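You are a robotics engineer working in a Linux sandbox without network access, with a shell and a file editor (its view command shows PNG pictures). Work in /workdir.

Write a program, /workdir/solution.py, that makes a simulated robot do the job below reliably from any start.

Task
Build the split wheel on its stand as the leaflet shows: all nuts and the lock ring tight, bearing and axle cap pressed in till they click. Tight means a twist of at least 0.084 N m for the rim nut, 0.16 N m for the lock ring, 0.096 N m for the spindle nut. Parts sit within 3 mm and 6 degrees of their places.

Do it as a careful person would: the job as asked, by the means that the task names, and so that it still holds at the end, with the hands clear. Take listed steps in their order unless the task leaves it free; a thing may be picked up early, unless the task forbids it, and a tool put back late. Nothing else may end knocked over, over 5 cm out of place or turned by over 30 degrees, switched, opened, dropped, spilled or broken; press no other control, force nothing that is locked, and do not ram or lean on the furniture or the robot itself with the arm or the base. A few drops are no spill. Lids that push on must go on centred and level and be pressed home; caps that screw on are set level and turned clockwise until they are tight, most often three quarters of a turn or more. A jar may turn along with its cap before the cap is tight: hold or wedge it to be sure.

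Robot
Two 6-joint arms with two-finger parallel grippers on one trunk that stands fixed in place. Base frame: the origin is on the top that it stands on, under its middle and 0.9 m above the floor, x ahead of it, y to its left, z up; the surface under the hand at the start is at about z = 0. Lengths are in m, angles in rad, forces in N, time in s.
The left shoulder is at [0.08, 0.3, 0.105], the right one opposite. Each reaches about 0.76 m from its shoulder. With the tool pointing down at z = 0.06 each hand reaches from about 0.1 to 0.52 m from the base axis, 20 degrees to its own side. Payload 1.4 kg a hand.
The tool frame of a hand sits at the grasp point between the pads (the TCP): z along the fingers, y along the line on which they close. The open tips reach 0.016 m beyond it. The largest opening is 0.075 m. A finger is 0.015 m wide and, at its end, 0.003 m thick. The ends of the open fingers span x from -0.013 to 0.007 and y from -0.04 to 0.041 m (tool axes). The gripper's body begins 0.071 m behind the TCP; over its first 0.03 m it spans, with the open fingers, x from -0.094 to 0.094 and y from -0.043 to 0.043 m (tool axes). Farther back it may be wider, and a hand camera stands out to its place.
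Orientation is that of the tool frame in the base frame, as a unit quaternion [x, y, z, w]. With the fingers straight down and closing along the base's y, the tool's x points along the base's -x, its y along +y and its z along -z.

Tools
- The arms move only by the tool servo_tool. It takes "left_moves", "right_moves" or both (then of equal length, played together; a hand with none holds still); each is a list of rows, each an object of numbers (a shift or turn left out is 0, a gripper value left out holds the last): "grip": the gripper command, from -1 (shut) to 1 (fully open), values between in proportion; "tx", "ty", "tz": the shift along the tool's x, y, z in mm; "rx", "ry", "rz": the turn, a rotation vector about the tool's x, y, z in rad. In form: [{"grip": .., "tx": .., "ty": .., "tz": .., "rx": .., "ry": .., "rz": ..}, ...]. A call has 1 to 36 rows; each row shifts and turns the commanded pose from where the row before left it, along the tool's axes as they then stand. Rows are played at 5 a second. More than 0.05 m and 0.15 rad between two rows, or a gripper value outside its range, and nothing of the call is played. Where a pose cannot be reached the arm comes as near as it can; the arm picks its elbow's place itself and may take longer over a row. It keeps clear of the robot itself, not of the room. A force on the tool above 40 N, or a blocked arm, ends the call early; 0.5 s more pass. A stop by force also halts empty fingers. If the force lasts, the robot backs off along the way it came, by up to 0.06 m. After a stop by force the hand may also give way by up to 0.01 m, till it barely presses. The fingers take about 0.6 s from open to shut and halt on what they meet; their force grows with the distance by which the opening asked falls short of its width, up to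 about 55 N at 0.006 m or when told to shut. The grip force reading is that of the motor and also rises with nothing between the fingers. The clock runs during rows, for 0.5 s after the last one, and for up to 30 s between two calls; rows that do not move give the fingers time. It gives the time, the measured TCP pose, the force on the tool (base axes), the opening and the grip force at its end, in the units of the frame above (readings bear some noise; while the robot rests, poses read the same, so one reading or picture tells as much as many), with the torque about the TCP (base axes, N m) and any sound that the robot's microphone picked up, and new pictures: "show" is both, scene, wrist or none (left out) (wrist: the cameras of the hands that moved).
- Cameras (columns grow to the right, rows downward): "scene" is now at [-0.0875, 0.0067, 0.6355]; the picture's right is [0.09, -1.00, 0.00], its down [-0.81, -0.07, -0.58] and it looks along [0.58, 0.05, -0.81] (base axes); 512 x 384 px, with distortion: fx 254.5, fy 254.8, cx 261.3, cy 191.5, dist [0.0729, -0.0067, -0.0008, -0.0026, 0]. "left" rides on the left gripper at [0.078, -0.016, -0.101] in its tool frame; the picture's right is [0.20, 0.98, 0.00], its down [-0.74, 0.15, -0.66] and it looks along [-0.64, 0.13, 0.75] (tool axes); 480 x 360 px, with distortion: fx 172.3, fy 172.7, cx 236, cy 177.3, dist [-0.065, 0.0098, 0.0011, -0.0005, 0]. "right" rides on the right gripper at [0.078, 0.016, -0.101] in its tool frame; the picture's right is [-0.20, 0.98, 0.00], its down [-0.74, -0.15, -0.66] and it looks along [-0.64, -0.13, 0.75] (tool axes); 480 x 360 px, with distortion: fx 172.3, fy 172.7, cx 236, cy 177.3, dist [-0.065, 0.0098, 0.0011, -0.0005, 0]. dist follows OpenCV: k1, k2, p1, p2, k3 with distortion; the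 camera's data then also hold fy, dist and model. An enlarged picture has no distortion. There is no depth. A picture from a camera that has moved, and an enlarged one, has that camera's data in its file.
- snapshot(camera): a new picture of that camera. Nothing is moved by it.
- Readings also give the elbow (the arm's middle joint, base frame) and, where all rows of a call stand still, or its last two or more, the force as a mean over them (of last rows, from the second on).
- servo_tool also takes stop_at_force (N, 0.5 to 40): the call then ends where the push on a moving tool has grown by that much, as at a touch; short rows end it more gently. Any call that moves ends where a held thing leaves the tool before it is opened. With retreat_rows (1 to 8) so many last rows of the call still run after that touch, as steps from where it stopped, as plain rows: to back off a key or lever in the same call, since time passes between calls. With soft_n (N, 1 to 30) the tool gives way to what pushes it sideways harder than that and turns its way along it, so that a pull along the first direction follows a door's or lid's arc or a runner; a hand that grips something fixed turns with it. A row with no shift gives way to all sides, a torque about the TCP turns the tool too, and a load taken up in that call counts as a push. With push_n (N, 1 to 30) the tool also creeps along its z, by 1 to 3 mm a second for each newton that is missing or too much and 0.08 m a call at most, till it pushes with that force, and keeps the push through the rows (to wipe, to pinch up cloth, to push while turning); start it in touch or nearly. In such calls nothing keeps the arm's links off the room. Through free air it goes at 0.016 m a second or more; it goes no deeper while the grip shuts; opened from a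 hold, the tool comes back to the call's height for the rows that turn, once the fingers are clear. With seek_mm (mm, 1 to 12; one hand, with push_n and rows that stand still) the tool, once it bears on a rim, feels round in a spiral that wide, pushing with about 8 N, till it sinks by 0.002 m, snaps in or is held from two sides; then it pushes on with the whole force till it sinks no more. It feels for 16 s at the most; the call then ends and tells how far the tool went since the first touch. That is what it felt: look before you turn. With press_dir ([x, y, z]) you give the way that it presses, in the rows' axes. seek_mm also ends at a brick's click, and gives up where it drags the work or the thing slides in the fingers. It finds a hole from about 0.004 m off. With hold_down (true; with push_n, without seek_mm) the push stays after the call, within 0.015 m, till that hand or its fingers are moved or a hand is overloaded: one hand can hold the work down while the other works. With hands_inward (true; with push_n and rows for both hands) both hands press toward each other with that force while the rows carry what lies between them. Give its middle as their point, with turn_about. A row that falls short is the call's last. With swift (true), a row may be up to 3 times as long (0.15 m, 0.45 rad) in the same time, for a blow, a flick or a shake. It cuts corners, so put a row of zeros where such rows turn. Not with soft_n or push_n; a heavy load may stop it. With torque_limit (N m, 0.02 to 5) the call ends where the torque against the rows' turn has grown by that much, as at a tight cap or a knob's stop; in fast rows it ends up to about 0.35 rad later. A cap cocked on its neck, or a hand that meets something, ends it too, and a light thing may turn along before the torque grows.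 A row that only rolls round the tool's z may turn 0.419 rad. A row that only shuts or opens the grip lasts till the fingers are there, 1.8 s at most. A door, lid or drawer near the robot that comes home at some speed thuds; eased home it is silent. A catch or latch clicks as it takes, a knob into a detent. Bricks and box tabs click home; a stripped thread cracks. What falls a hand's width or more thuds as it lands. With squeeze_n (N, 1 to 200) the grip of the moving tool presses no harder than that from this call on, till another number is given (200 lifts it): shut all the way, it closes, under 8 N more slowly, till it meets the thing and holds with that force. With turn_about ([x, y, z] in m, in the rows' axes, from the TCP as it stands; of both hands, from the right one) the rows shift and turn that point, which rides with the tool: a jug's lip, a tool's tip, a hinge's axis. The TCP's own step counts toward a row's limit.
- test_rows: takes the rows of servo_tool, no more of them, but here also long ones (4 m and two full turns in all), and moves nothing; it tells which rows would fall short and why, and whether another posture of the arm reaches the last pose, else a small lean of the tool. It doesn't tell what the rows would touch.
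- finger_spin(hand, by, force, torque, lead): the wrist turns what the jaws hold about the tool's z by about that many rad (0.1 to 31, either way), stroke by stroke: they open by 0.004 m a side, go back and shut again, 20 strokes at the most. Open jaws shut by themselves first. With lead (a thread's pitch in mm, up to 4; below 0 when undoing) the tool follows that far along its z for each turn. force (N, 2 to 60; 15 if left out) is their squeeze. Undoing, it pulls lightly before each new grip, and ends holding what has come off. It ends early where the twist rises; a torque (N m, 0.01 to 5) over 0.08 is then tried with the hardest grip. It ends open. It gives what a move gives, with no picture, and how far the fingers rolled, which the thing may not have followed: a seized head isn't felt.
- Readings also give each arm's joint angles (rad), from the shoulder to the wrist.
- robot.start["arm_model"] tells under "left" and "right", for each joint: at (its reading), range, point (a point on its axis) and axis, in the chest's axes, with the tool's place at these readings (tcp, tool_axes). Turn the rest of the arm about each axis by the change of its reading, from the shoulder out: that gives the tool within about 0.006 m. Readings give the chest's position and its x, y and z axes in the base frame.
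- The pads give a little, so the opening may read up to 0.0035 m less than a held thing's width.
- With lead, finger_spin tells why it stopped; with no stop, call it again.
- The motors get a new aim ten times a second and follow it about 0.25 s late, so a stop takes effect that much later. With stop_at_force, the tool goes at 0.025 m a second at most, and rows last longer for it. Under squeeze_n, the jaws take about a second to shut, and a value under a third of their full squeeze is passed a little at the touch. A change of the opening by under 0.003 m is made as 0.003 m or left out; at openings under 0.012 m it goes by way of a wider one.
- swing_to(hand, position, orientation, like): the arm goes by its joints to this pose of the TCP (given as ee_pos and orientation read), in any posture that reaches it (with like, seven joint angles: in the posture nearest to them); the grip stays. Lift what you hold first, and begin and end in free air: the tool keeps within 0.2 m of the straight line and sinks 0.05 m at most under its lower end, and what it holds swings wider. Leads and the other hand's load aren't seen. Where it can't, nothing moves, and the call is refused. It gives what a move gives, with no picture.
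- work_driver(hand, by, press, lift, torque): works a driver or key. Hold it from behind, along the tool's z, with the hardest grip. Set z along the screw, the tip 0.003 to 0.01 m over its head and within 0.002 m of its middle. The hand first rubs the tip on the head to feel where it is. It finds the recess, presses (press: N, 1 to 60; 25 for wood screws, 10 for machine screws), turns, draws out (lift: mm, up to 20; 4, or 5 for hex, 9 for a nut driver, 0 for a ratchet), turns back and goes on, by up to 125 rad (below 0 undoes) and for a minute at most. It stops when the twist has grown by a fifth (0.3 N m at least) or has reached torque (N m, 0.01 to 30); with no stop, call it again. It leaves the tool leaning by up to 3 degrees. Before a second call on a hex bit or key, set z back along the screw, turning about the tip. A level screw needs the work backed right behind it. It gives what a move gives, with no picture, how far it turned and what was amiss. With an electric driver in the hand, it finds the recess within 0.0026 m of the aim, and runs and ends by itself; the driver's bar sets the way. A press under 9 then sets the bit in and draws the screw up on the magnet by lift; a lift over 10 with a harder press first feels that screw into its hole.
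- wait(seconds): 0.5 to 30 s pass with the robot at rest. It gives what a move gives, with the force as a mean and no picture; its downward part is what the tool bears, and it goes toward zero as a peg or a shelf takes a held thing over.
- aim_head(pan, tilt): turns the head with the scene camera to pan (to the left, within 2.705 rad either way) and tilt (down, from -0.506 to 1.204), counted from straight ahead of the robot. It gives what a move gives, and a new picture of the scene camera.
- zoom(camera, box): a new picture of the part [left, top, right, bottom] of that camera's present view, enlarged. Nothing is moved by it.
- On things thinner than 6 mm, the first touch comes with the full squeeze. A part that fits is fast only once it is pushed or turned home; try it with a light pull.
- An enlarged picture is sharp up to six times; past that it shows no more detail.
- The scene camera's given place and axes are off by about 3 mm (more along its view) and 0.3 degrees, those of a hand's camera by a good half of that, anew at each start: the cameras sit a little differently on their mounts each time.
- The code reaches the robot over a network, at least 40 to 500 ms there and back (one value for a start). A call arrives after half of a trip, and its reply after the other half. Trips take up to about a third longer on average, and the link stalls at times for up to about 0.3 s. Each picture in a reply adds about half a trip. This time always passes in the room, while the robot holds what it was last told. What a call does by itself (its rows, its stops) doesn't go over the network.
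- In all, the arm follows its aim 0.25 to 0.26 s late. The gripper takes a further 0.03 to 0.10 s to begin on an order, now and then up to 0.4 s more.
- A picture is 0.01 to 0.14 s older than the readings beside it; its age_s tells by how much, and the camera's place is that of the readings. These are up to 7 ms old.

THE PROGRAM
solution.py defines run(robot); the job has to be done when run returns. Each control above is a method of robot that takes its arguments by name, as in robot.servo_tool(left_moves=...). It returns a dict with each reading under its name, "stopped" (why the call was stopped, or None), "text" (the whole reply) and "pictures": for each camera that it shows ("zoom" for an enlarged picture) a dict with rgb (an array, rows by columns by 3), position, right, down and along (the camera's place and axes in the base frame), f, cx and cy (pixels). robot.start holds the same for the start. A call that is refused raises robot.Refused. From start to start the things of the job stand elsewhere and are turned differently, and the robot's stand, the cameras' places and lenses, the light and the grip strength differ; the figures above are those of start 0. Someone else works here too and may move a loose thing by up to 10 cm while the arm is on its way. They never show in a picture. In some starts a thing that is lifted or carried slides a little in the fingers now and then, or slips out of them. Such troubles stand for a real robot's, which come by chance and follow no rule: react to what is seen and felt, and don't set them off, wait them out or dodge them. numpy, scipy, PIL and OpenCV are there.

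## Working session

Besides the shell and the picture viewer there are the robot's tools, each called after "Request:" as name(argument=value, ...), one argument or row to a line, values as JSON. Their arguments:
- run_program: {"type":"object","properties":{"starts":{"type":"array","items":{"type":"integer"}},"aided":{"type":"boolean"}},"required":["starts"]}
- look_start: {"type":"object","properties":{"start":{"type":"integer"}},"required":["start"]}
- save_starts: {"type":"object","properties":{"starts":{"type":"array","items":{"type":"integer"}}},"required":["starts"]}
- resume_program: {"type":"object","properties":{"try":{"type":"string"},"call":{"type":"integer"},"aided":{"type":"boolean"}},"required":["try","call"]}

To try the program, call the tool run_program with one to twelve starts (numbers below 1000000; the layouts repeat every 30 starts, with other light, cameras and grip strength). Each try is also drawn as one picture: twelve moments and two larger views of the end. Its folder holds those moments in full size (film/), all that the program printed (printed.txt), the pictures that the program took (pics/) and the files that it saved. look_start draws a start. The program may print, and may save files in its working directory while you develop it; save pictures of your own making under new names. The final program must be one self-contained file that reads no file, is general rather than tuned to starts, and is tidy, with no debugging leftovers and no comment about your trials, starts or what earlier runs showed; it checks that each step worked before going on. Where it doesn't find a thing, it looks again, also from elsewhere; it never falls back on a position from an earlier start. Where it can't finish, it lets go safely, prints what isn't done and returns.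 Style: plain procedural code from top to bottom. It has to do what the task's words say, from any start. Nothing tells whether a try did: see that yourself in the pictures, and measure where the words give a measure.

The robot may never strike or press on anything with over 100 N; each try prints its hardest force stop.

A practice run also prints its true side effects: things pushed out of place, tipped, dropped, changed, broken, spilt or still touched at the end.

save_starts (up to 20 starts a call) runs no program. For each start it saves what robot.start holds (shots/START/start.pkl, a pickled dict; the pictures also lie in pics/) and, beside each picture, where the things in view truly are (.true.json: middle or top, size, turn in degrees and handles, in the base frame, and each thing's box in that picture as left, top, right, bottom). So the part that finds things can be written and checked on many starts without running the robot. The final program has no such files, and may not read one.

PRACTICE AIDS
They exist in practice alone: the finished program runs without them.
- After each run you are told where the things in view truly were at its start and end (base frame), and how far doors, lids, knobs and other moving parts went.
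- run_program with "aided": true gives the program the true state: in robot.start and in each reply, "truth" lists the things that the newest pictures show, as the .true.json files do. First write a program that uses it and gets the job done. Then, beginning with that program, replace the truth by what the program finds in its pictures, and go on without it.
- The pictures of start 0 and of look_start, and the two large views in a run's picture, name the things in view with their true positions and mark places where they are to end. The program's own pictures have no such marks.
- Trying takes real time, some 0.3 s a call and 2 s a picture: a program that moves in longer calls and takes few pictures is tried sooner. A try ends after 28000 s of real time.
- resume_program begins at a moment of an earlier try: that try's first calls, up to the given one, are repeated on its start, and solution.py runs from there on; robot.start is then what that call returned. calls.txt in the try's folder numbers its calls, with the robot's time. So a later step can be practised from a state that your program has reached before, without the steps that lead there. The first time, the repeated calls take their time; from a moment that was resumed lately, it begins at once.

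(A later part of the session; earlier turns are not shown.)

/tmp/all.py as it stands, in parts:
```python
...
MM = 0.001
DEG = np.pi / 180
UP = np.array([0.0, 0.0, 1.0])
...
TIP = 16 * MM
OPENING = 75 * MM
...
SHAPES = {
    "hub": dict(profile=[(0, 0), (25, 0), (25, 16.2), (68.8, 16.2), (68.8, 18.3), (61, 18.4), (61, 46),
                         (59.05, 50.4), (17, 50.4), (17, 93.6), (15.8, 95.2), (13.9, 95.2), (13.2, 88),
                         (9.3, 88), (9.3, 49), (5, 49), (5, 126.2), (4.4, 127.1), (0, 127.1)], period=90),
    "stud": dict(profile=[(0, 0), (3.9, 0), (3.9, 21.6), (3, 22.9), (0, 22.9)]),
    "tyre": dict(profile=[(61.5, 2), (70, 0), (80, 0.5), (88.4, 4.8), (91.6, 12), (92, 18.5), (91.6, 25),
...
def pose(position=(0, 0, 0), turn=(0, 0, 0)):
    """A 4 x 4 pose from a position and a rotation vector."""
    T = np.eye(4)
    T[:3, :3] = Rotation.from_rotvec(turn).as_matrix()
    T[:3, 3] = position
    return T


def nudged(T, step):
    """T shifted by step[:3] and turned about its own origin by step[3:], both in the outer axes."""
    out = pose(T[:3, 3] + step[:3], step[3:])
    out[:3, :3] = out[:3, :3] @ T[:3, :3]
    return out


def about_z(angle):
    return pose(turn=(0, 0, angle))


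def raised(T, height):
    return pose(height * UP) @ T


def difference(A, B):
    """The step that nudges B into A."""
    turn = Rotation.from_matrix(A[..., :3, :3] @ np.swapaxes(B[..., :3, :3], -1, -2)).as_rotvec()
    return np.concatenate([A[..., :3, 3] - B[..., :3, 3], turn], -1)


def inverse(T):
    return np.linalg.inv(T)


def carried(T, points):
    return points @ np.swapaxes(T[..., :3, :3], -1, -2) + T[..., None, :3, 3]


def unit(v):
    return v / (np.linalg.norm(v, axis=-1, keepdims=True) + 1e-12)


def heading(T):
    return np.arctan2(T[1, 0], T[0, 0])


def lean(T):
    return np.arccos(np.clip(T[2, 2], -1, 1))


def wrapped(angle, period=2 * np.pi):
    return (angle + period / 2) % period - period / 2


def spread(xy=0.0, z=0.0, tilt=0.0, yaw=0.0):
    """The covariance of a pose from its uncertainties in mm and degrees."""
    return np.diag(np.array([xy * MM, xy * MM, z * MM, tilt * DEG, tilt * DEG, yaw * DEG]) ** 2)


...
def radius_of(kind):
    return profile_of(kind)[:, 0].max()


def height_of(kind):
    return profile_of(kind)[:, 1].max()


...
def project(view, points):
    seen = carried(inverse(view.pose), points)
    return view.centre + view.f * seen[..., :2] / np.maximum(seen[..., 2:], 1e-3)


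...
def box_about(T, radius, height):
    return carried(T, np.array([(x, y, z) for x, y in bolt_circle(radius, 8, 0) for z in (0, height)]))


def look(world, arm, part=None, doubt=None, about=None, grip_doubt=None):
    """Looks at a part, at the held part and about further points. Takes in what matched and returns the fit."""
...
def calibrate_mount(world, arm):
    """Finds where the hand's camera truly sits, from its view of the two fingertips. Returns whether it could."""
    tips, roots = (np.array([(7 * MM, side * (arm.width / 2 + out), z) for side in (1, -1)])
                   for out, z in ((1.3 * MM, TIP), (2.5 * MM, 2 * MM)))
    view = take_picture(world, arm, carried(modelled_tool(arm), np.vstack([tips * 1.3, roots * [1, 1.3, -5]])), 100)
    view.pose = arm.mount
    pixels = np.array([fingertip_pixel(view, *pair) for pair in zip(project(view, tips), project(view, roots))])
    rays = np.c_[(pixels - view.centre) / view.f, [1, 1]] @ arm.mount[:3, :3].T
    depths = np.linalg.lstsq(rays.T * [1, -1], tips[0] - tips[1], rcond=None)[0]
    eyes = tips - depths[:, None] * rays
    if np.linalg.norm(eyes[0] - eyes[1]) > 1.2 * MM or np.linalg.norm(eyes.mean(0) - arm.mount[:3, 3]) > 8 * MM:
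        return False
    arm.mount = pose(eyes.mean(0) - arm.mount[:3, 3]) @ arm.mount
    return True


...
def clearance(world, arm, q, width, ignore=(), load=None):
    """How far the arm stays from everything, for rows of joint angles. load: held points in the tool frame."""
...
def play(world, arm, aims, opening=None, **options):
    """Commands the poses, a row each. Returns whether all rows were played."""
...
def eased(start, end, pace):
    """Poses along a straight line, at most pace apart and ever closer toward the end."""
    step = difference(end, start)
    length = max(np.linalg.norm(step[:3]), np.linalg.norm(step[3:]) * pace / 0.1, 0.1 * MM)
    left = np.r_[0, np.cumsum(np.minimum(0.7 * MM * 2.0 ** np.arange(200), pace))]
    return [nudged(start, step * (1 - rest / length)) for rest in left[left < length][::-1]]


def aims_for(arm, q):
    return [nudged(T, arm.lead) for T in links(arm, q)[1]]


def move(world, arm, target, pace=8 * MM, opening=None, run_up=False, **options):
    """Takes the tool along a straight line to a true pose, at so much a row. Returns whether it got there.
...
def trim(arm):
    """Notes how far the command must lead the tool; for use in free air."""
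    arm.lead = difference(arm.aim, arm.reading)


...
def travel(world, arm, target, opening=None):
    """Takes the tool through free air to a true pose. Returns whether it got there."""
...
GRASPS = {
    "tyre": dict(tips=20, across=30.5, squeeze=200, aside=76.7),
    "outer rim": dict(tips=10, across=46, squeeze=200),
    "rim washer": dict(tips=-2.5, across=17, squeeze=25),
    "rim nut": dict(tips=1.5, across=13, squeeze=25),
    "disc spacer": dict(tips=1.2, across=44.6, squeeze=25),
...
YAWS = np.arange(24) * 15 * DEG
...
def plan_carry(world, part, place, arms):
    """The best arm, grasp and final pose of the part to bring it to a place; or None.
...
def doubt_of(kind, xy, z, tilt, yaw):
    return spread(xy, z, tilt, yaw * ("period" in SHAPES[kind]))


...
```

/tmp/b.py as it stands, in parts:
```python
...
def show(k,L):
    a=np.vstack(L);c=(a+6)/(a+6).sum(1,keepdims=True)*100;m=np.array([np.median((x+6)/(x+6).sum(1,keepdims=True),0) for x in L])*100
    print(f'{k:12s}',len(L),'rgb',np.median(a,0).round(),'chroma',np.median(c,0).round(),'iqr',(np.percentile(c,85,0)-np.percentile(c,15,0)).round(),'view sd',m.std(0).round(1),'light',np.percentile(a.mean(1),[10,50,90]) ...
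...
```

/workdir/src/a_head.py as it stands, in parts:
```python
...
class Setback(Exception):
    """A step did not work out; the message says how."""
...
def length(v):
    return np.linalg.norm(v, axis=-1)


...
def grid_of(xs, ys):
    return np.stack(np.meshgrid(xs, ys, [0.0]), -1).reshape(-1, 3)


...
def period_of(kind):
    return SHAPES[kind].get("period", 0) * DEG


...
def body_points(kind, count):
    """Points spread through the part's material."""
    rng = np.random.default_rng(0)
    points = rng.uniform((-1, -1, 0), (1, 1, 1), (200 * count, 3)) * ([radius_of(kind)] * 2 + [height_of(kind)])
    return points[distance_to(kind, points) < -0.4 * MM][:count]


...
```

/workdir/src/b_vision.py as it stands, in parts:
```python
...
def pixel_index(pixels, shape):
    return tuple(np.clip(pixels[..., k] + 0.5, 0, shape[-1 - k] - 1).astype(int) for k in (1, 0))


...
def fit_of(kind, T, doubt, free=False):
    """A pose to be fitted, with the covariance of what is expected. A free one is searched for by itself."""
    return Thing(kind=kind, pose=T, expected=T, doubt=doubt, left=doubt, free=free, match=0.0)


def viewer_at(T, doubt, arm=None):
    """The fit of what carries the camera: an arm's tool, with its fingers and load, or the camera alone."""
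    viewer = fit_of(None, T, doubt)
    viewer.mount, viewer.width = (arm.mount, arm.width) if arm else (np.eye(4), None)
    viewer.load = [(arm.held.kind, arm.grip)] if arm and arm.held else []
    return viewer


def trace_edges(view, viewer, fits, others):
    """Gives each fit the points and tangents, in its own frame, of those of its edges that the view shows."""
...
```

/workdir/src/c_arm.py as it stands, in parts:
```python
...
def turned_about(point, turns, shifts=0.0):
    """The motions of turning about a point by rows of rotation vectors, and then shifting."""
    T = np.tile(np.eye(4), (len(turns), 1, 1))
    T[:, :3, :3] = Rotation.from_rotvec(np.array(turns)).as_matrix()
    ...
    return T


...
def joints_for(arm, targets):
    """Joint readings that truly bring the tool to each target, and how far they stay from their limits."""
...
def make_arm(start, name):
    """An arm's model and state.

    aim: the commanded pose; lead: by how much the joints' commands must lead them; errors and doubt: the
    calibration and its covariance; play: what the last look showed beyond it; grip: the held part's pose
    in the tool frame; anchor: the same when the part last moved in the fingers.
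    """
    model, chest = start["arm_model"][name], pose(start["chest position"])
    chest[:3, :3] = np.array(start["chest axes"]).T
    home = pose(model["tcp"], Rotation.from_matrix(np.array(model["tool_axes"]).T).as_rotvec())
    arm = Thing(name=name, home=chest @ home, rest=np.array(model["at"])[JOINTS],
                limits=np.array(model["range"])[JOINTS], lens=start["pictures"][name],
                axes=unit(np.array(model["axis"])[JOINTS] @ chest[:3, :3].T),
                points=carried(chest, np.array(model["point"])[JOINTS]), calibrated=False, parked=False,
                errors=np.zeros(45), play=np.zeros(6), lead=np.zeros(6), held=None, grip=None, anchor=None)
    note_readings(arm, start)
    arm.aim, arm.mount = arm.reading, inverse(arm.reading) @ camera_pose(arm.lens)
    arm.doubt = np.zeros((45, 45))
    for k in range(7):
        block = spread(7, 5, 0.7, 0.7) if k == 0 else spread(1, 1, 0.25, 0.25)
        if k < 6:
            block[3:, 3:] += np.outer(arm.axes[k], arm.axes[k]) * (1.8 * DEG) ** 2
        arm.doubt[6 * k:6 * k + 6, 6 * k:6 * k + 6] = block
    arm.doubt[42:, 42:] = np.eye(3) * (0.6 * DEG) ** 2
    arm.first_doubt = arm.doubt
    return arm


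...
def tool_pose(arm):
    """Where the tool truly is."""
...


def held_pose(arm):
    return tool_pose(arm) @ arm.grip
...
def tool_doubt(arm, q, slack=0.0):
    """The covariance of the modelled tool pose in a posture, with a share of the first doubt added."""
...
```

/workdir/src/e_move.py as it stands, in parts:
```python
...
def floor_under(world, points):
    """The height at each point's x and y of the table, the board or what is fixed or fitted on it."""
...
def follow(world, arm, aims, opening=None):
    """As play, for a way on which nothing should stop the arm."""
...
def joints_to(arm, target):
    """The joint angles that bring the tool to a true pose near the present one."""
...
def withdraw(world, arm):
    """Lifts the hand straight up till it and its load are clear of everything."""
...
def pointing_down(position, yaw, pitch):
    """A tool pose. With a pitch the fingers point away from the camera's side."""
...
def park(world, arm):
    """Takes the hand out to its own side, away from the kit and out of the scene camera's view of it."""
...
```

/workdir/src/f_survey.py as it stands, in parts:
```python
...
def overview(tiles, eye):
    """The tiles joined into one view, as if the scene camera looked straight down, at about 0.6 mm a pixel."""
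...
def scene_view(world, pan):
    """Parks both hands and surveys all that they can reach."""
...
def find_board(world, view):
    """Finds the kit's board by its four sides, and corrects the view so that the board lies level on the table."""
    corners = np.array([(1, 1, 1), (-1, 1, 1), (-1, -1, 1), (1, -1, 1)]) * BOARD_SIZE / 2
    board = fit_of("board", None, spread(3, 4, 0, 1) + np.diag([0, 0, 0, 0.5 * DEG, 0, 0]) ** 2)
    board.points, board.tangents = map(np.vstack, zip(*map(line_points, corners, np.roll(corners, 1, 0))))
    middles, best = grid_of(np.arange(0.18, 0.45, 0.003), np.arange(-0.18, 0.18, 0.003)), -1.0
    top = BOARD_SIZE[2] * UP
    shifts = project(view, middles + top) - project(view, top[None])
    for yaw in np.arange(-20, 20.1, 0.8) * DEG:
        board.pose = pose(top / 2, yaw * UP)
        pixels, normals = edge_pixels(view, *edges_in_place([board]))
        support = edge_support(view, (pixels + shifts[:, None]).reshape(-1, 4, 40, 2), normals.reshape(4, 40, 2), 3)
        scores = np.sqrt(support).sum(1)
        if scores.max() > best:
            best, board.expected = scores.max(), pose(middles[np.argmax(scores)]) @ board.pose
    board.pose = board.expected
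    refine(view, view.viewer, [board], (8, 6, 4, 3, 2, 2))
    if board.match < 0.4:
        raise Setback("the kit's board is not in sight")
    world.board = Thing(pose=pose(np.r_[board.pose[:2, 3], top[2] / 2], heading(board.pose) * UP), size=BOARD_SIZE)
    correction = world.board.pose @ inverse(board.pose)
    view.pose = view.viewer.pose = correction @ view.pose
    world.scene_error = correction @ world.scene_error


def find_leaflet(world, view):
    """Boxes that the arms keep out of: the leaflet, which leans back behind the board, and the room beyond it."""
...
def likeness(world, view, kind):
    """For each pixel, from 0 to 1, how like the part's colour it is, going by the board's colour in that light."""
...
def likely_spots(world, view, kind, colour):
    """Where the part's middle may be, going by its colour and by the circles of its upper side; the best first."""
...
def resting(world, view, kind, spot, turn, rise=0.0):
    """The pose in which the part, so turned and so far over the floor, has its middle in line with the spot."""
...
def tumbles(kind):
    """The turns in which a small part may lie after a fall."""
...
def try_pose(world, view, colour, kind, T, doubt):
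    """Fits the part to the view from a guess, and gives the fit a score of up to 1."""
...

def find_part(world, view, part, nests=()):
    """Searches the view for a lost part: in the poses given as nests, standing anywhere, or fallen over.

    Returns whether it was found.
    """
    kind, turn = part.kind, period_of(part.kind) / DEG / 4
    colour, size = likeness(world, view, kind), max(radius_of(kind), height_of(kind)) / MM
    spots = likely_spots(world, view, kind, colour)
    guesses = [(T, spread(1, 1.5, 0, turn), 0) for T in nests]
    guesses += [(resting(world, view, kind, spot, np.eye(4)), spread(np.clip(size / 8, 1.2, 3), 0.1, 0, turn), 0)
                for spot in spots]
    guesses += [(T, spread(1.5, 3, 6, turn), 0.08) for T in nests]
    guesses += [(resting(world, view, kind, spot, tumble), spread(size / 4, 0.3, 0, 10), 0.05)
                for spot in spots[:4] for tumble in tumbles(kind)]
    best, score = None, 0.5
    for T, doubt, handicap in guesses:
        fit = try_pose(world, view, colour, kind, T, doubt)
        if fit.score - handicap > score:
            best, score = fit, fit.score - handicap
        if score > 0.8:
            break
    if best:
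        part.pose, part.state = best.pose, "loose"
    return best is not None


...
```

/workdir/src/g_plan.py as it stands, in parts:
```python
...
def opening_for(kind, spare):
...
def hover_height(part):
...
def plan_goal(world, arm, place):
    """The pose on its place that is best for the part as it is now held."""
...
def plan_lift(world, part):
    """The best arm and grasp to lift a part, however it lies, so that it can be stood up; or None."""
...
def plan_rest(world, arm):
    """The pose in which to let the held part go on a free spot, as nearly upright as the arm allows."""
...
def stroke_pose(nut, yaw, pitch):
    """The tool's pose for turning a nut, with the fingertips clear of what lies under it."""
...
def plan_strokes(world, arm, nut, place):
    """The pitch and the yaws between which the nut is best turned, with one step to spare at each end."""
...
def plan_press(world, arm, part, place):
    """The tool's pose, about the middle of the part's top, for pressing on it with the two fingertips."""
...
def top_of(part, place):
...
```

View /tmp/m.png

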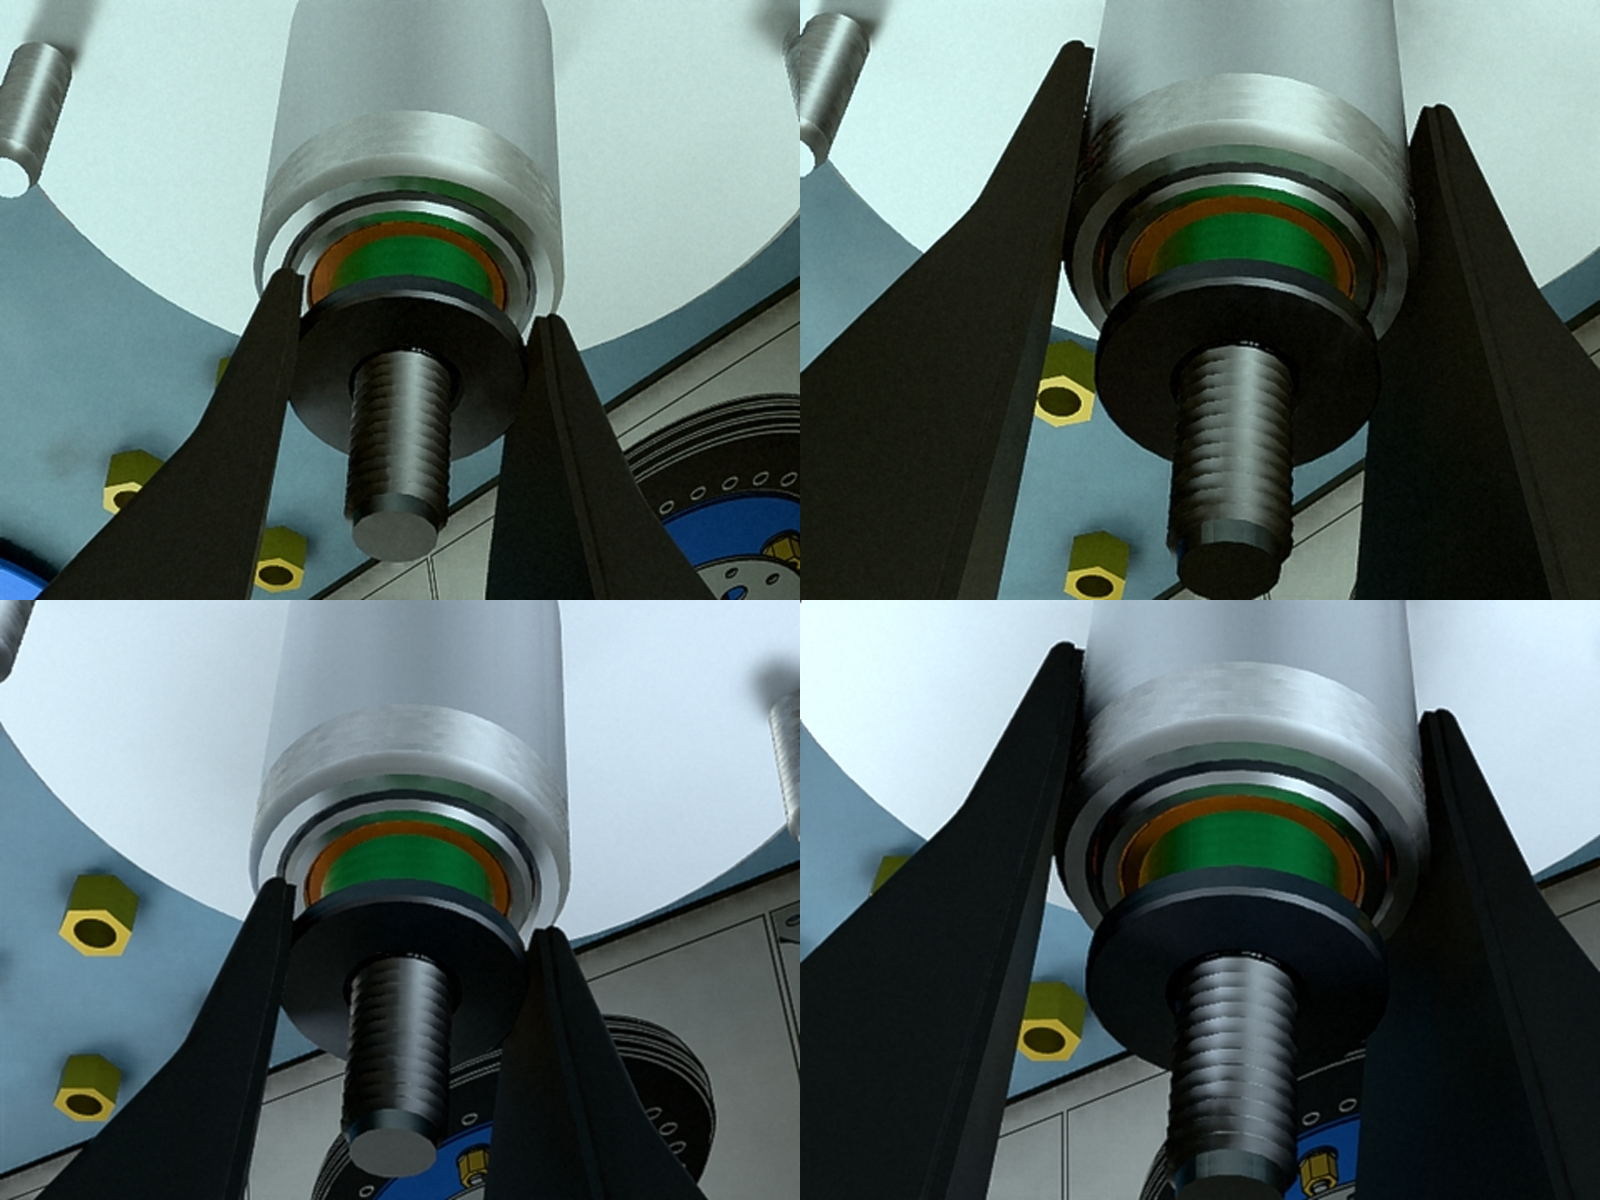

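```bash
cd /workdir; python3 - <<'E'
p='src/f_survey.py';s=open(p).read()
s=s[:s.index('def find_part(')]
s+='''def raise_on_peg(world, view, colour, kind, T):
    """The pose of a part that seemed to lie on the board at T. If a pin shows in its hole it rests on a peg."""
    peg_kind, middle = SHAPES[kind]["peg"], carried(T, height_of(kind) / 2 * UP[None])[0]
    pin = pixel_index(project(view, middle[None] + height_of(kind) / 2 * UP), colour.shape)
    if likeness(world, view, peg_kind)[pin] < 0.4 or abs(T[2, 3] - BOARD_SIZE[2]) > MM or lean(T) > 10 * DEG:
        return T
    shoulder = height_of(peg_kind) - 3 * MM
    T = try_pose(world, view, colour, kind, resting(world, view, kind, middle, np.eye(4), shoulder), spread(1)).pose
    world.parts.append(Thing(kind=peg_kind, pose=raised(T, -shoulder), state="fixed", doubt=spread(0.5, 0.1)))
    return T


def find_part(world, view, part, nests=()):
    """Searches the view for a lost part: in the poses given as nests, standing anywhere, or fallen over.

    Returns whether it was found.
    """
    kind, turn = part.kind, period_of(part.kind) / DEG / 4
    colour, size = likeness(world, view, kind), max(radius_of(kind), height_of(kind)) / MM
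    spots = likely_spots(world, view, kind, colour)
    guesses = [(T, spread(1, 1.5, 0, turn), 0) for T in nests]
    guesses += [(resting(world, view, kind, spot, np.eye(4)), spread(np.clip(size / 8, 1.2, 3), 0.02, 0, turn), 0)
                for spot in spots]
    guesses += [(T, spread(1.5, 3, 6, turn), 0.08) for T in nests]
    guesses += [(resting(world, view, kind, spot, tumble), spread(size / 4, 0.3, 0, 10), 0.05)
                for spot in spots[:4] for tumble in tumbles(kind)]
    best, score = None, 0.5
    for T, doubt, handicap in guesses:
        fit = try_pose(world, view, colour, kind, T, doubt)
        if fit.score - handicap > score:
            best, score = fit, fit.score - handicap
        if score > 0.8:
            break
    if best:
        part.pose = raise_on_peg(world, view, colour, kind, best.pose) if "peg" in SHAPES[kind] else best.pose
        part.state, part.doubt = ("fixed", spread()) if part is world.hub else ("loose", spread(0.4, 0.1, 0, 1))
    return best is not None


def survey(world):
    """Maps the board, the leaflet and the kit, looking again while something is missing."""
    for pan in (0, 0.25, -0.25):
        view = scene_view(world, pan)
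        if find_board(world, view):
            world.boxes = [world.board] + find_leaflet(world, view)
            missing = [part for part in world.parts if part.state == "lost"]
            if all([find_part(world, view, part) for part in missing]):
                return
    if world.hub.state == "lost":
        raise Setback("the kit's board with the hub is not in sight")
'''
s=s.replace('''corrects the view so that the board lies level on the table."""''','''corrects the view so that the board lies level on the table.

    Returns whether it was found.
    """''')
s=s.replace('''        raise Setback("the kit's board is not in sight")
''','''        return False
''').replace('''    world.scene_error = correction @ world.scene_error
''','''    world.scene_error = correction @ world.scene_error
    return True
''')
open(p,'w').write(s)
p='src/c_arm.py';s=open(p).read()
s=s.replace('''calibrated=False, parked=False,
''','''parked=False, calibrated=False, mount_known=False,
''')
open(p,'w').write(s)
E
cat > src/h_work.py <<'E'


# ---------------------------------------------------------------- getting ready and searching

def look_from_afar(world, arm, point, turn=0.0):
    """Looks about a point from a safe distance, with the wrist rolled by about that much. Returns the view."""
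    sight = unit(TIP * UP - arm.mount[:3, 3])
    ways = np.array([(yaw, pitch * DEG, distance) for yaw in YAWS for pitch in (0, 12, 24) for distance in (0.11, 0.15)])
    poses = np.array([pointing_down(point, yaw, pitch) @ pose(-TIP * UP - distance * sight) for yaw, pitch, distance in ways])
    q, room = joints_for(arm, poses)
    usable = (room > 0.08) & (clearance(world, arm, q, arm.width) > 29 * MM)
    if not usable.any():
        raise Setback("there is no place to look from")
    costs = np.abs(q[:, 5] - turn) + ways @ [0, 0.5, 5]
    travel(world, arm, poses[np.argmin(np.where(usable, costs, np.inf))])
    return look(world, arm, about=box_about(pose(point - 20 * MM * UP), 85 * MM, 30 * MM))


def call_up(world, arm):
    """Makes this arm the one at work: parks the other, and calibrates this one if that is still to do."""
    for other in world.arms:
        if other is not arm:
            park(world, other)
    world.arm, turns, good_looks = arm, [0.5, -0.5, 0, 1.1, -1.1], 0
    while not arm.calibrated:
        if not turns:
            raise Setback(f"the {arm.name} hand can't find its bearings")
        arm.mount_known = arm.mount_known or calibrate_mount(world, arm)
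        good_looks += look_from_afar(world, arm, world.hub.pose[:3, 3] + 50 * MM * UP, turns.pop(0)).placed
        arm.calibrated = good_looks >= 2


def search_views(world, part):
    """Yields views in which a lost part may show: from where the hand is, from the head, then from all round."""
    part.searches += 1
    if part.pose is not None and part.searches % 2 and world.arm and not world.arm.parked:
        under = np.r_[part.pose[:2, 3], floor_under(world, part.pose[None, :3, 3])]
        yield look(world, world.arm, about=box_about(pose(under), radius_of(part.kind) + 45 * MM, 20 * MM))
    yield scene_view(world, 0)
    round_the_wheel = [(0, 0, 0.05), (0.08, 0.08, 0), (0.08, -0.08, 0), (-0.09, 0, 0)]
    along_the_board = [(0, y, 0) for y in (0.16, -0.16, 0.3, -0.3)]
    for point in world.hub.pose[:3, 3] + np.array(round_the_wheel + along_the_board):
        arm = min(world.arms, key=lambda arm: length(arm.points[0] - point))
        call_up(world, arm)
        for turn in (1.3, -1.3):
            yield look_from_afar(world, arm, point, turn)


def locate(world, part, place):
    """Looks for a lost part, also on its place, on its way down to it and on its pegs. Returns whether it was found."""
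    nests = [raised(place.pose, height) for height in [place.rest, *place.gates]]
    nests += [raised(p.pose, height_of(p.kind) - 3 * MM) for p in world.parts if p.kind == SHAPES[part.kind].get("peg")]
    return any(find_part(world, view, part, nests) for view in search_views(world, part))


def see(world, arm, part, doubt, least=100):
    """Looks at a part, which counts as lost if it does not show."""
    if not look(world, arm, part, doubt, least=least).seen:
        part.state = "lost"
        raise Setback("it is not where it was")


def home_in(world, arm, part, doubt, target, tolerance):
    """Moves the empty hand till a look at the part shows it at the pose target(), within so many mm along its axes."""
    for attempt in range(4):
        (see if part.state == "loose" else look)(world, arm, part, doubt)
        miss = difference(target(), tool_pose(arm))
        near = (np.abs(miss[:3] @ target()[:3, :3]) < np.array(tolerance) * MM).all() and length(miss[3:]) < 4 * DEG
        if near or attempt == 3:
            return
        trim(arm)
        move(world, arm, target(), run_up=miss[2] > -8 * MM)


# ---------------------------------------------------------------- picking and placing

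def take(world, part, plan):
    """Picks the part up as planned."""
    arm, kind, planned, hover = plan.arm, part.kind, part.pose, hover_height(part)
    above, askew = raised(planned @ plan.grasp, hover), 2 * DEG < lean(planned) < 30 * DEG
    call_up(world, arm)
    if np.trace(tool_doubt(arm, joints_for(arm, above)[0][0])[:3, :3]) > (4.5 * MM) ** 2:
        look_from_afar(world, arm, planned[:3, 3], joints_for(arm, above)[0][0, 5])
    travel(world, arm, above, opening_for(kind, 14))
    see(world, arm, part, doubt_of(part, 3, 0.3 + askew, 3 * askew, 6), least=160)
    if length((part.pose - planned)[:3, 3]) > 8 * MM:
        raise Setback("it has been moved")
    trim(arm)
    move(world, arm, part.pose @ plan.grasp)
    home_in(world, arm, part, doubt_of(part, 0.7, 0.2, askew, 2), lambda: part.pose @ plan.grasp, (2, 2.5, 1.5))
    if plan.feels:
        follow(world, arm, eased(arm.aim, raised(arm.aim, -3 * MM), 2 * MM))
    follow_with = dict(squeeze_n=GRASPS[kind].get("squeeze", 200))
    play(world, arm, [arm.aim], 0, **follow_with)
    if not -4 * MM < arm.width - GRASPS[kind]["across"] * MM < 2.5 * MM:
        part.state = "lost"
        raise Setback("the fingers did not get hold of it")
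    grip = inverse(plan.grasp)
    arm.grip = arm.anchor = nudged(grip, difference(inverse(tool_pose(arm)) @ part.pose, grip) * [1, 0, 1, 0, 1, 0])
    arm.held, part.state = part, "held"
    move(world, arm, raised(tool_pose(arm), hover + 5 * MM), 6 * MM)
    trim(arm)
    look(world, arm)


def let_go(world, arm, state, T):
    """Opens the fingers, so that the part comes to lie at the pose, and lifts them clear of it."""
    part, opening = arm.held, max(opening_for(arm.held.kind, 7), arm.width + 7 * MM)
    arm.held, arm.lead, part.state, part.pose = None, np.zeros(6), state, T
    part.doubt = doubt_of(part, 0.35, 0.3, 0.2, 1)
    move(world, arm, tool_pose(arm), opening=opening)
    if arm.width < opening - 3 * MM:
        play(world, arm, [arm.aim], opening)
    withdraw(world, arm)


def set_down(world, arm):
    """Stands the held part on a free spot of the board."""
    rest = plan_rest(world, arm)
    travel(world, arm, raised(rest, 25 * MM) @ inverse(arm.grip))
    for height in (8 * MM, -1.5 * MM):
        look(world, arm, least=160)
        trim(arm)
        move(world, arm, raised(rest, height) @ inverse(arm.grip), 4 * MM)
    let_go(world, arm, "loose", pose(np.r_[held_pose(arm)[:2, 3], BOARD_SIZE[2]], heading(rest) * UP))


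def held_target(arm, place, height):
    """Where the held part is to be, this high over its place, with the tool turned as little as can be."""
    turn = wrapped(heading(held_pose(arm)) - heading(place.pose))
    return raised(place.pose, height) @ about_z(turn - wrapped(turn, place.period) * (place.period > YAW_STEP))


def miss_at(world, arm, place, height):
    """Looks at the held part over its place, and returns the step that would bring it to that height there."""
    look(world, arm, about=box_about(raised(place.pose, height - 15 * MM), max(radius_of(place.kind), 20 * MM), 15 * MM))
    return difference(held_target(arm, place, height), held_pose(arm))


def line_up(world, arm, place, height, tolerance):
    """Brings the held part over its place in free air, looking till it is there."""
    for attempt in range(5):
        miss, allowed = miss_at(world, arm, place, height), tolerance * (1 + attempt / 4)
        trim(arm)
        if attempt == 4 or (length(miss[:2]) < allowed and abs(miss[2]) < 2.5 * MM and length(miss[3:]) < 40 * allowed):
            return
        move(world, arm, held_target(arm, place, height) @ inverse(arm.grip), run_up=miss[2] > -8 * MM)


def feel_round(world, arm, shift, radius):
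    """Shifts the command and leads it round in a spiral, twisting the held part to and fro."""
    aims = []
    for k in range(1, 21):
        size, angle = radius * min(k / 10, 1, (20 - k) / 2), k * np.pi / 4
        step = shift * min(k / 3, 1) + size * np.r_[np.cos(angle), np.sin(angle), 0, 0, 0, 15 * np.sin(angle / 2)]
        aims.append(nudged(arm.aim @ arm.grip, step) @ inverse(arm.grip))
    follow(world, arm, aims)


def sink_to(world, arm, place, height, slack):
    """Lowers the held part to a height, feeling for the way where it catches. Returns whether it came near enough."""
    move(world, arm, held_target(arm, place, height) @ inverse(arm.grip), 5 * MM)
    for radius in (2.5 * MM, 4 * MM, None):
        miss = miss_at(world, arm, place, height)
        if miss[2] > -slack:
            return True
        if radius:
            feel_round(world, arm, miss * [1, 1, 0, 1, 1, 1] - np.r_[1.5 * MM * UP, 0, 0, 0], radius)
    return False


def thread_on(world, arm, place, gate):
    """Takes the held part down through a tight entry."""
    for attempt in range(3):
        line_up(world, arm, place, gate + 3.5 * MM, 0.7 * MM)
        if sink_to(world, arm, place, gate - 7 * MM, 3.7 * MM):
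            return
        move(world, arm, held_target(arm, place, gate + 9 * MM) @ inverse(arm.grip))
    raise Setback("it does not go on")


def deliver(world, arm, place):
    """Carries the held part to the wheel and lets it go on its place; a nut is first given a short turn."""
    place.clicks = world.clicks
    travel(world, arm, raised(plan_goal(world, arm, place), place.rise) @ inverse(arm.grip))
    if place.rise > place.gates[0] + 10 * MM:
        line_up(world, arm, place, place.rise, 2 * MM)
    for gate in place.gates:
        thread_on(world, arm, place, gate)
    height, slack = (place.drop, 4 * MM) if place.drop else (place.rest - 2.5 * MM, 5 * MM)
    if not sink_to(world, arm, place, height, slack):
        raise Setback("it does not go down to its place")
    if place.first_turn:
        start = raised(tool_pose(arm), -1.5 * MM)
        swing(world, arm, start, place, -place.first_turn, 0.14, torque_limit=place.twist)
    let_go(world, arm, "placed", held_target(arm, place, place.rest))


def sits(part, place):
    """Whether the part lies on its place, though it may still have to be screwed or pressed home."""
    off = (part.pose - place.pose)[:3, 3]
    return length(off[:2]) < 2.5 * MM and -2.5 * MM < off[2] < place.rest + 2.5 * MM and lean(part.pose) < 5 * DEG
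E
cat > src/i_fasten.py <<'E'


# ---------------------------------------------------------------- screwing and pressing

def swing(world, arm, start, place, angle, pace, opening=None, **options):
    """Turns the tool from a true pose about the place's axis, following the thread if the fingers are shut.

    With an opening, the fingers first get time to go there. Returns why that ended early, or None.
    """
    angles = np.linspace(0, angle, int(abs(angle) / pace) + 2)
    angles = angles[1:] if opening is None else np.r_[0, 0, 0, angles]
    sink = place.pitch / (2 * np.pi) * (not opening)
    targets = turned_about(place.pose[:3, 3], angles[:, None] * UP, angles[:, None] * sink * UP) @ start
    aims = aims_for(arm, np.array([joints_to(arm, T) for T in targets]))
    return play(world, arm, aims, opening, swift=pace > 0.145, **options)


def tighten(world, arm, place, strokes):
    """Turns the gripped nut on in small steps while the wrist has room. Returns whether its twist was reached."""
    start, angle = tool_pose(arm), 0.0
    room = wrapped(heading(start) - strokes.last - np.pi / 2) + np.pi / 2 + YAW_STEP
    while arm.twist < place.twist and angle < room:
        swing(world, arm, turned_about(place.pose[:3, 3], [-angle * UP])[0] @ start, place, -6 * DEG, 0.06)
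        angle += 6 * DEG
    return arm.twist >= place.twist


def screw_down(world, arm, nut, place):
    """Turns a nut home stroke by stroke: briskly while it is far from its seat, then slowly till it is tight."""
    strokes, opening, period = plan_strokes(world, arm, nut, place), opening_for(nut.kind, 12), period_of(nut.kind)
    doubt, tight = spread(0.3, 1.5, 0.5, 8), False

    def first_yaw():
        return strokes.first + wrapped(heading(nut.pose) - strokes.first + period / 4, period) - period / 4

    def first_pose():
        return stroke_pose(nut, first_yaw(), strokes.pitch)

    travel(world, arm, raised(first_pose(), place.rise - place.rest + 3 * MM), opening)
    for stroke in range(30):
        home_in(world, arm, nut, doubt, first_pose, (1.5, 1.5, 1.5))
        before, angle, left = heading(tool_pose(arm)), strokes.last - first_yaw(), (nut.pose - place.pose)[2, 3]
        near = left < place.pitch * abs(angle) / (2 * np.pi) + 0.8 * MM
        stop = swing(world, arm, first_pose(), place, angle, 0.14 if near else 0.35, 0,
                     torque_limit=0.6 * place.twist, squeeze_n=200 if near and period < YAW_STEP else 30)
        if arm.width < (GRASPS[nut.kind]["across"] - 4) * MM:
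            nut.state = "lost"
            raise Setback("the fingers did not get hold of it")
        tight = (stop or arm.twist > place.twist / 2) and tighten(world, arm, place, strokes)
        turned = wrapped(heading(tool_pose(arm)) - before + np.pi / 2) - np.pi / 2
        nut.pose = raised(nut.pose, turned * place.pitch / (2 * np.pi)) @ about_z(turned)
        if tight:
            break
        yaw = strokes.last + wrapped(heading(tool_pose(arm)) - strokes.last - np.pi / 2) + np.pi / 2
        swing(world, arm, stroke_pose(nut, yaw, strokes.pitch), place, first_yaw() - yaw, 0.35, opening)
    move(world, arm, tool_pose(arm), opening=opening)
    trim(arm)
    withdraw(world, arm)
    look(world, arm, nut, doubt)
    if not tight or (nut.pose - place.pose)[2, 3] > 1.5 * MM:
        raise Setback("it binds before it is home" if tight else "it does not get tight")


def press_home(world, arm, part, place):
    """Presses on the part with the fingertips, harder and harder, till it clicks.

    The arm is soft: the force comes from commanding it that far beyond the part.
    """
    if world.clicks > place.clicks:
        return
    offset, doubt = plan_press(world, arm, part, place), spread(0.3, 1, 0.5)
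    over_spindle = max((place.pose[2, 3] + place.rise) - top_of(part, place)[2], 8 * MM)
    travel(world, arm, pose(top_of(part, place) + over_spindle * UP) @ offset, place.press)
    for height, tolerance in ((over_spindle, 1.5), (4 * MM, 0.9))[over_spindle < 10 * MM:]:
        home_in(world, arm, part, doubt, lambda: pose(top_of(part, place) + height * UP) @ offset, (tolerance, tolerance, 2))
    start, level = arm.aim, tool_pose(arm)[2, 3]
    for depth in np.array([10, 24, 36, 46, 55, 64]) * MM:
        stop = play(world, arm, eased(arm.aim, raised(start, -depth), 4 * MM))
        if stop or world.clicks > place.clicks or tool_pose(arm)[2, 3] < level - 16 * MM:
            break
    follow(world, arm, eased(arm.aim, raised(start, 4 * MM), 8 * MM))
    trim(arm)
    withdraw(world, arm)
    look(world, arm, part, doubt)
    if world.clicks == place.clicks and (part.pose - place.pose)[2, 3] > 0.4 * place.rest:
        raise Setback("it did not click")
E
cat > src/j_main.py <<'E'


# ---------------------------------------------------------------- the job

def places_on(hub):
    """The leaflet's steps as places in the base frame; the studs are taken crosswise."""
    places = []
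    for step in STEPS:
        mm = {key: step.get(key, 0) * MM for key in ("seat", "rest", "drop", "pitch", "press")}
        top = (73.3 if step.get("studs") else 127) * MM
        for x, y in [STUDS[k] for k in (0, 2, 1, 3)] if step.get("studs") else [(0, 0)]:
            places.append(Thing(
                kind=step["kind"], pose=hub @ pose((x * MM, y * MM, mm["seat"])), rise=top + 6 * MM - mm["seat"],
                gates=[gate * MM - mm["seat"] for gate in step["gates"]], twist=step.get("twist"),
                period=period_of(step["kind"]) if step["kind"] == "outer rim" else YAW_STEP,
                first_turn=60 * DEG * ("pitch" in step), pressed="press" in step, clicks=0, **mm))
    return places


def back_off(world, arm):
    """Gets the hand clear after a setback, opening it first unless it holds a part."""
    try:
        if not arm.held:
            play(world, arm, [arm.aim], min(max(arm.width + 8 * MM, 25 * MM), OPENING))
        withdraw(world, arm)
        trim(arm)
    except Setback as setback:
        print(f"The {arm.name} hand could not back off: {setback}.")


def shift(world, part):
    """Lifts a part, however it lies, and stands it on a free spot."""
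    plan = plan_lift(world, part)
    if plan is None:
        part.state = "lost"
        raise Setback("it can't be reached")
    take(world, part, plan)
    set_down(world, plan.arm)


def fit_step(world, part, place):
    """Does the next thing that brings the part nearer to being fitted. Returns whether it now is."""
    if part.state == "loose" and sits(part, place):
        part.state = "placed"
    elif part.state == "loose":
        plan = plan_carry(world, part, place) if lean(part.pose) < 30 * DEG else None
        take(world, part, plan) if plan else shift(world, part)
        place.tries = 0
    elif part.state == "held":
        place.tries += 1
        deliver(world, world.arm, place) if place.tries <= 2 else set_down(world, world.arm)
    else:
        if world.arm.parked:
            look_from_afar(world, world.arm, place.pose[:3, 3])
        see(world, world.arm, part, doubt_of(part, 0.5, 3, 1, 3))
        if not sits(part, place):
            part.state = "loose"
            raise Setback("it has not gone down to its place")
        if place.pitch:
            screw_down(world, world.arm, part, place)
        if place.pressed:
            press_home(world, world.arm, part, place)
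        return True
    return False


def clear_step(world, part, place):
    """Does the next thing that gets the part out of the tyre's way. Returns whether it now is."""
    if part.state == "held":
        set_down(world, world.arm)
    elif in_the_way(world, part):
        shift(world, part)
    else:
        return True
    return False


def in_the_way(world, part):
    """Whether the part would be out of the fingers' reach under the tyre's bulge."""
    return length((part.pose - world.hub.pose)[:2, 3]) - radius_of(part.kind) < radius_of("tyre") + 8 * MM


def persist(world, step, part, place):
    """Repeats a step till it is finished, recovering from setbacks and looking for the part when it is lost."""
    for attempt in range(24):
        try:
            if part.state == "lost" and not locate(world, part, place):
                break
            if step(world, part, place):
                return
        except Setback as setback:
            print(f"Trouble with the {part.kind}: {setback}.")
            back_off(world, world.arm)
    raise Setback(f"the {part.kind} " + ("is nowhere to be seen" if part.state == "lost" else "could not be fitted"))


def put_away(world):
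    """Puts down whatever is still held and takes the hands clear."""
    for arm in sorted(world.arms, key=lambda arm: arm.parked):
        for attempt in range(3):
            try:
                if arm.held:
                    set_down(world, arm)
                park(world, arm)
            except Setback as setback:
                print(f"Trouble with the {arm.name} hand: {setback}.")
                back_off(world, arm)


def run(robot):
    todo = places_on(np.eye(4))
    kinds = ["hub"] + sorted((place.kind for place in todo), key=list(SHAPES).index)
    world = Thing(robot=robot, arms=[make_arm(robot.start, name) for name in ("left", "right")], arm=None,
                  parts=[Thing(kind=kind, pose=None, state="lost", searches=0) for kind in kinds],
                  boxes=[], scene_error=np.eye(4), clicks=0)
    world.hub = world.parts[0]
    try:
        survey(world)
        todo = places_on(world.hub.pose)
        call_up(world, min(world.arms, key=lambda arm: length(arm.points[0] - world.hub.pose[:3, 3])))
        for part in [part for part in world.parts if part.state == "loose" and in_the_way(world, part)]:
            persist(world, clear_step, part, next(place for place in todo if place.kind == part.kind))
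        while todo:
            spares = [part for part in world.parts if part.kind == todo[0].kind and part.state != "placed"]
            persist(world, fit_step, min(spares, key=lambda part: part.state == "lost"), todo[0])
            print(f"Fitted: {todo.pop(0).kind}.")
    except Setback as setback:
        print(f"Stopped, since {setback}. Not done: {', '.join(place.kind for place in todo)}.")
    put_away(world)
E
python3 - <<'E'
p='/workdir/src/h_work.py';s=open(p).read()
s=s.replace('''    follow_with = dict(squeeze_n=GRASPS[kind].get("squeeze", 200))
    play(world, arm, [arm.aim], 0, **follow_with)
''','''    play(world, arm, [arm.aim], 0, squeeze_n=GRASPS[kind].get("squeeze", 200))
''')
open(p,'w').write(s)
E
cat > dv.py <<'E'
import sys,glob,pickle,time,json,os
import numpy as np, cv2
from PIL import Image
np.set_printoptions(precision=2,suppress=True,linewidth=190)
_src=''.join(open(f).read() for f in sorted(glob.glob('/workdir/src/*.py')))
open('/tmp/all.py','w').write(_src)
exec(compile(_src,'/tmp/all.py','exec'),globals())
def tile(ims,cols,out='/tmp/m.png'):
    h=max(i.shape[0] for i in ims);w=max(i.shape[1] for i in ims)
    M=np.zeros((h*((len(ims)+cols-1)//cols),w*cols,3),np.uint8)
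    for k,i in enumerate(ims): M[k//cols*h:k//cols*h+i.shape[0],k%cols*w:k%cols*w+i.shape[1]]=i
    Image.fromarray(M).save(out)
TRUE=[('hub',.314,.092,.009),('tyre',.324,.294,.009),('disc spacer',.244,-.01,.009),('lock ring',.244,-.08,.009),('hub bearing',.308,-.022,.009),('axle spacer',.308,-.07,.009),('wide washer',.23,.176,.018),('spindle nut',.219,.114,.009),('spacer tube',.24,-.158,.009),('axle cap',.402,.186,.009),('outer rim',.352,-.178,.009),('brake rotor',.262,-.279,.019)]+[('rim washer',x,.422,.018) for x in(.272,.312,.352,.392)]+[('rim nut',x,y,.009) for x in(.36,.402) for y in(-.018,-.062)]
def mmdeg(x): return np.r_[x[:3]*1000,np.degrees(x[3:])]
def empty_world(start=None):
    kinds=['hub']+sorted((p.kind for p in places_on(np.eye(4))),key=list(SHAPES).index)
    w=Thing(robot=None,arms=[make_arm(start,n) for n in('left','right')] if start else [],arm=None,parts=[Thing(kind=k,pose=None,state='lost',searches=0) for k in kinds],boxes=[],scene_error=np.eye(4),clicks=0)
    w.hub=w.parts[0];return w
def load_survey(s,run='010'):
    lens,tiles,T=pickle.load(open(f'/workdir/runs/{run}_start{s}/survey.pkl','rb'))
    v=overview(tiles,lens['position']);v.viewer=viewer_at(v.pose,spread());return v
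def draw_parts(view,viewer,parts,held=None):
    im=view.rgb.clip(0,255).astype(np.uint8).copy();fits=[fit_of(p.kind,p.pose,spread()) for p in parts]
    trace_edges(view,viewer,fits,[])
    sets=[(f,(255,0,255)) for f in fits]
    if held:
        load,viewer.load=viewer.load,[];h=fit_of(held.kind,held.pose,spread());trace_edges(view,viewer,[h],fits);viewer.load=load;sets.append((h,(0,255,0)))
    for f,c in sets:
        uv=np.rint(project(view,carried(f.pose,f.points))).astype(int);im[uv[:,1],uv[:,0]]=c
    return im
E
cat > /tmp/s2.py <<'E'
exec(open('/workdir/dv.py').read())
cols={}
for s in range(12):
    t=time.time();v=load_survey(s);w=empty_world();ok=find_board(w,v);boxes=find_leaflet(w,v)
    print(s,ok,mmdeg(difference(w.board.pose,pose((.314,.054,.0045)))),'leaflet',boxes[0].pose[:3,3]*1000,boxes[0].size[1],'%.1fs'%(time.time()-t))
    off=w.board.pose@inverse(pose((.314,.054,.0045)))
    on=carried(w.board.pose,(grid_of(*[np.linspace(-0.46,0.46,n) for n in(15,50)])+UP/2)*BOARD_SIZE)
    sm=v.rgb[pixel_index(project(v,on),v.rgb.shape[:2])];sm=sm[sm[:,2]>sm[:,0]*1.1];g=BOARD_COLOUR/(np.median(sm,0)+1)
    print('   board samples',len(sm),np.median(sm,0))
    for k,*p in TRUE:
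        px=v.rgb[pixel_index(project(v,carried(off@pose(p),body_points(k,60))),v.rgb.shape[:2])]*g
        cols.setdefault(k,[]).append(np.median(px,0))
        if 'peg' in SHAPES[k]: cols.setdefault(SHAPES[k]['peg'],[]).append(v.rgb[pixel_index(project(v,carried(off@pose(p),height_of(k)*UP[None])),v.rgb.shape[:2])][0]*g)
for k,c in cols.items(): print(k,np.median(c,0).round(),np.min(c,0).round(),np.max(c,0).round(),SHAPES[k]['colour'])
E
python3 /tmp/s2.py
```

```text
0 True [-0.54  3.33  0.    0.    0.    0.22] leaflet [459.26  33.88 150.15] 0.44 6.3s
   board samples 543 [ 91.   116.   138.55]
1 True [ 0.38  2.4   0.    0.    0.   -0.2 ] leaflet [460.01  31.9  150.15] 0.44 4.3s
   board samples 509 [100.   126.09 149.  ]
2 True [ 5.37  3.03  0.    0.    0.   -0.19] leaflet [465.08  56.54 150.15] 1.0 5.2s
   board samples 539 [ 85. 106. 127.]
3 True [-4.59  5.25  0.    0.    0.    0.02] leaflet [455.13  59.3  150.15] 1.0 4.4s
   board samples 509 [101.   120.38 134.  ]
4 True [-1.2  -6.37  0.    0.    0.   -0.25] leaflet [458.4   22.99 150.15] 0.44 5.1s
   board samples 588 [ 98.   127.01 153.  ]
5 True [ 2.06  1.07  0.    0.    0.   -0.18] leaflet [461.7   30.61 150.15] 0.44 4.7s
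   board samples 499 [ 94.73 115.   125.  ]
6 True [4.59 1.74 0.   0.   0.   0.08] leaflet [464.34  33.95 150.15] 0.44 5.3s
   board samples 612 [113.31 143.   176.  ]
7 True [0.04 2.07 0.   0.   0.   0.28] leaflet [459.87  32.77 150.15] 0.44 5.0s
   board samples 571 [106.   130.01 162.  ]
8 True [-1.76 -2.73  0.    0.    0.   -0.19] leaflet [457.87  26.77 150.15] 0.44 6.1s
   board samples 503 [113.   134.24 154.  ]
9 True [ 9.64 -4.12  0.    0.    0.   -0.23] leaflet [469.25  25.29 150.15] 0.44 5.5s
   board samples 510 [ 83.99 103.8  119.3 ]
10 True [-1.91 -2.53  0.    0.    0.   -0.15] leaflet [457.8   51.08 150.15] 1.0 4.9s
   board samples 522 [103.67 127.01 150.51]
11 True [-2.2  -0.59  0.    0.    0.   -0.23] leaflet [457.51  52.81 150.15] 1.0 5.3s
   board samples 527 [108.   133.   154.82]
hub [208. 217. 209.] [192. 205. 198.] [231. 241. 231.] (185, 192, 200)
tyre [58. 60. 55.] [55. 55. 47.] [60. 63. 61.] (55, 56, 57)
disc spacer [212.  91.  82.] [105.  74.  70.] [259. 135. 124.] (160, 50, 55)
lock ring [32. 38. 46.] [27. 32. 33.] [54. 62. 66.] (31, 38, 46)
hub bearing [185. 137.  93.] [ 80. 104.  76.] [220. 151. 107.] (150, 120, 100)
axle spacer [11. 78. 41.] [ 2. 62. 30.] [ 15. 113.  54.] (15, 110, 55)
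wide washer [154. 164. 165.] [141. 151. 151.] [183. 197. 194.] (120, 125, 130)
wide peg [182. 182. 165.] [169. 171. 155.] [193. 194. 174.] (150, 148, 135)
spindle nut [215. 226. 218.] [54. 68. 71.] [243. 245. 245.] (130, 135, 140)
spacer tube [74. 51. 12.] [67. 47.  9.] [80. 55. 16.] (110, 70, 20)
axle cap [211. 178.  38.] [186. 162.  19.] [238. 198.  63.] (170, 150, 30)
outer rim [ 18.  92. 167.] [  9.  82. 155.] [ 23. 101. 182.] (15, 80, 165)
brake rotor [174. 182. 174.] [141. 142. 136.] [185. 192. 180.] (140, 145, 150)
rotor peg [178. 178. 160.] [164. 168. 155.] [194. 192. 169.] (150, 148, 135)
rim washer [144. 149. 142.] [ 96. 115. 115.] [173. 177. 165.] (120, 125, 130)
washer peg [180. 182. 166.] [151. 153. 136.] [205. 204. 180.] (150, 148, 135)
rim nut [64. 66. 11.] [49. 51.  4.] [ 92. 109.  50.] (110, 105, 25)
```

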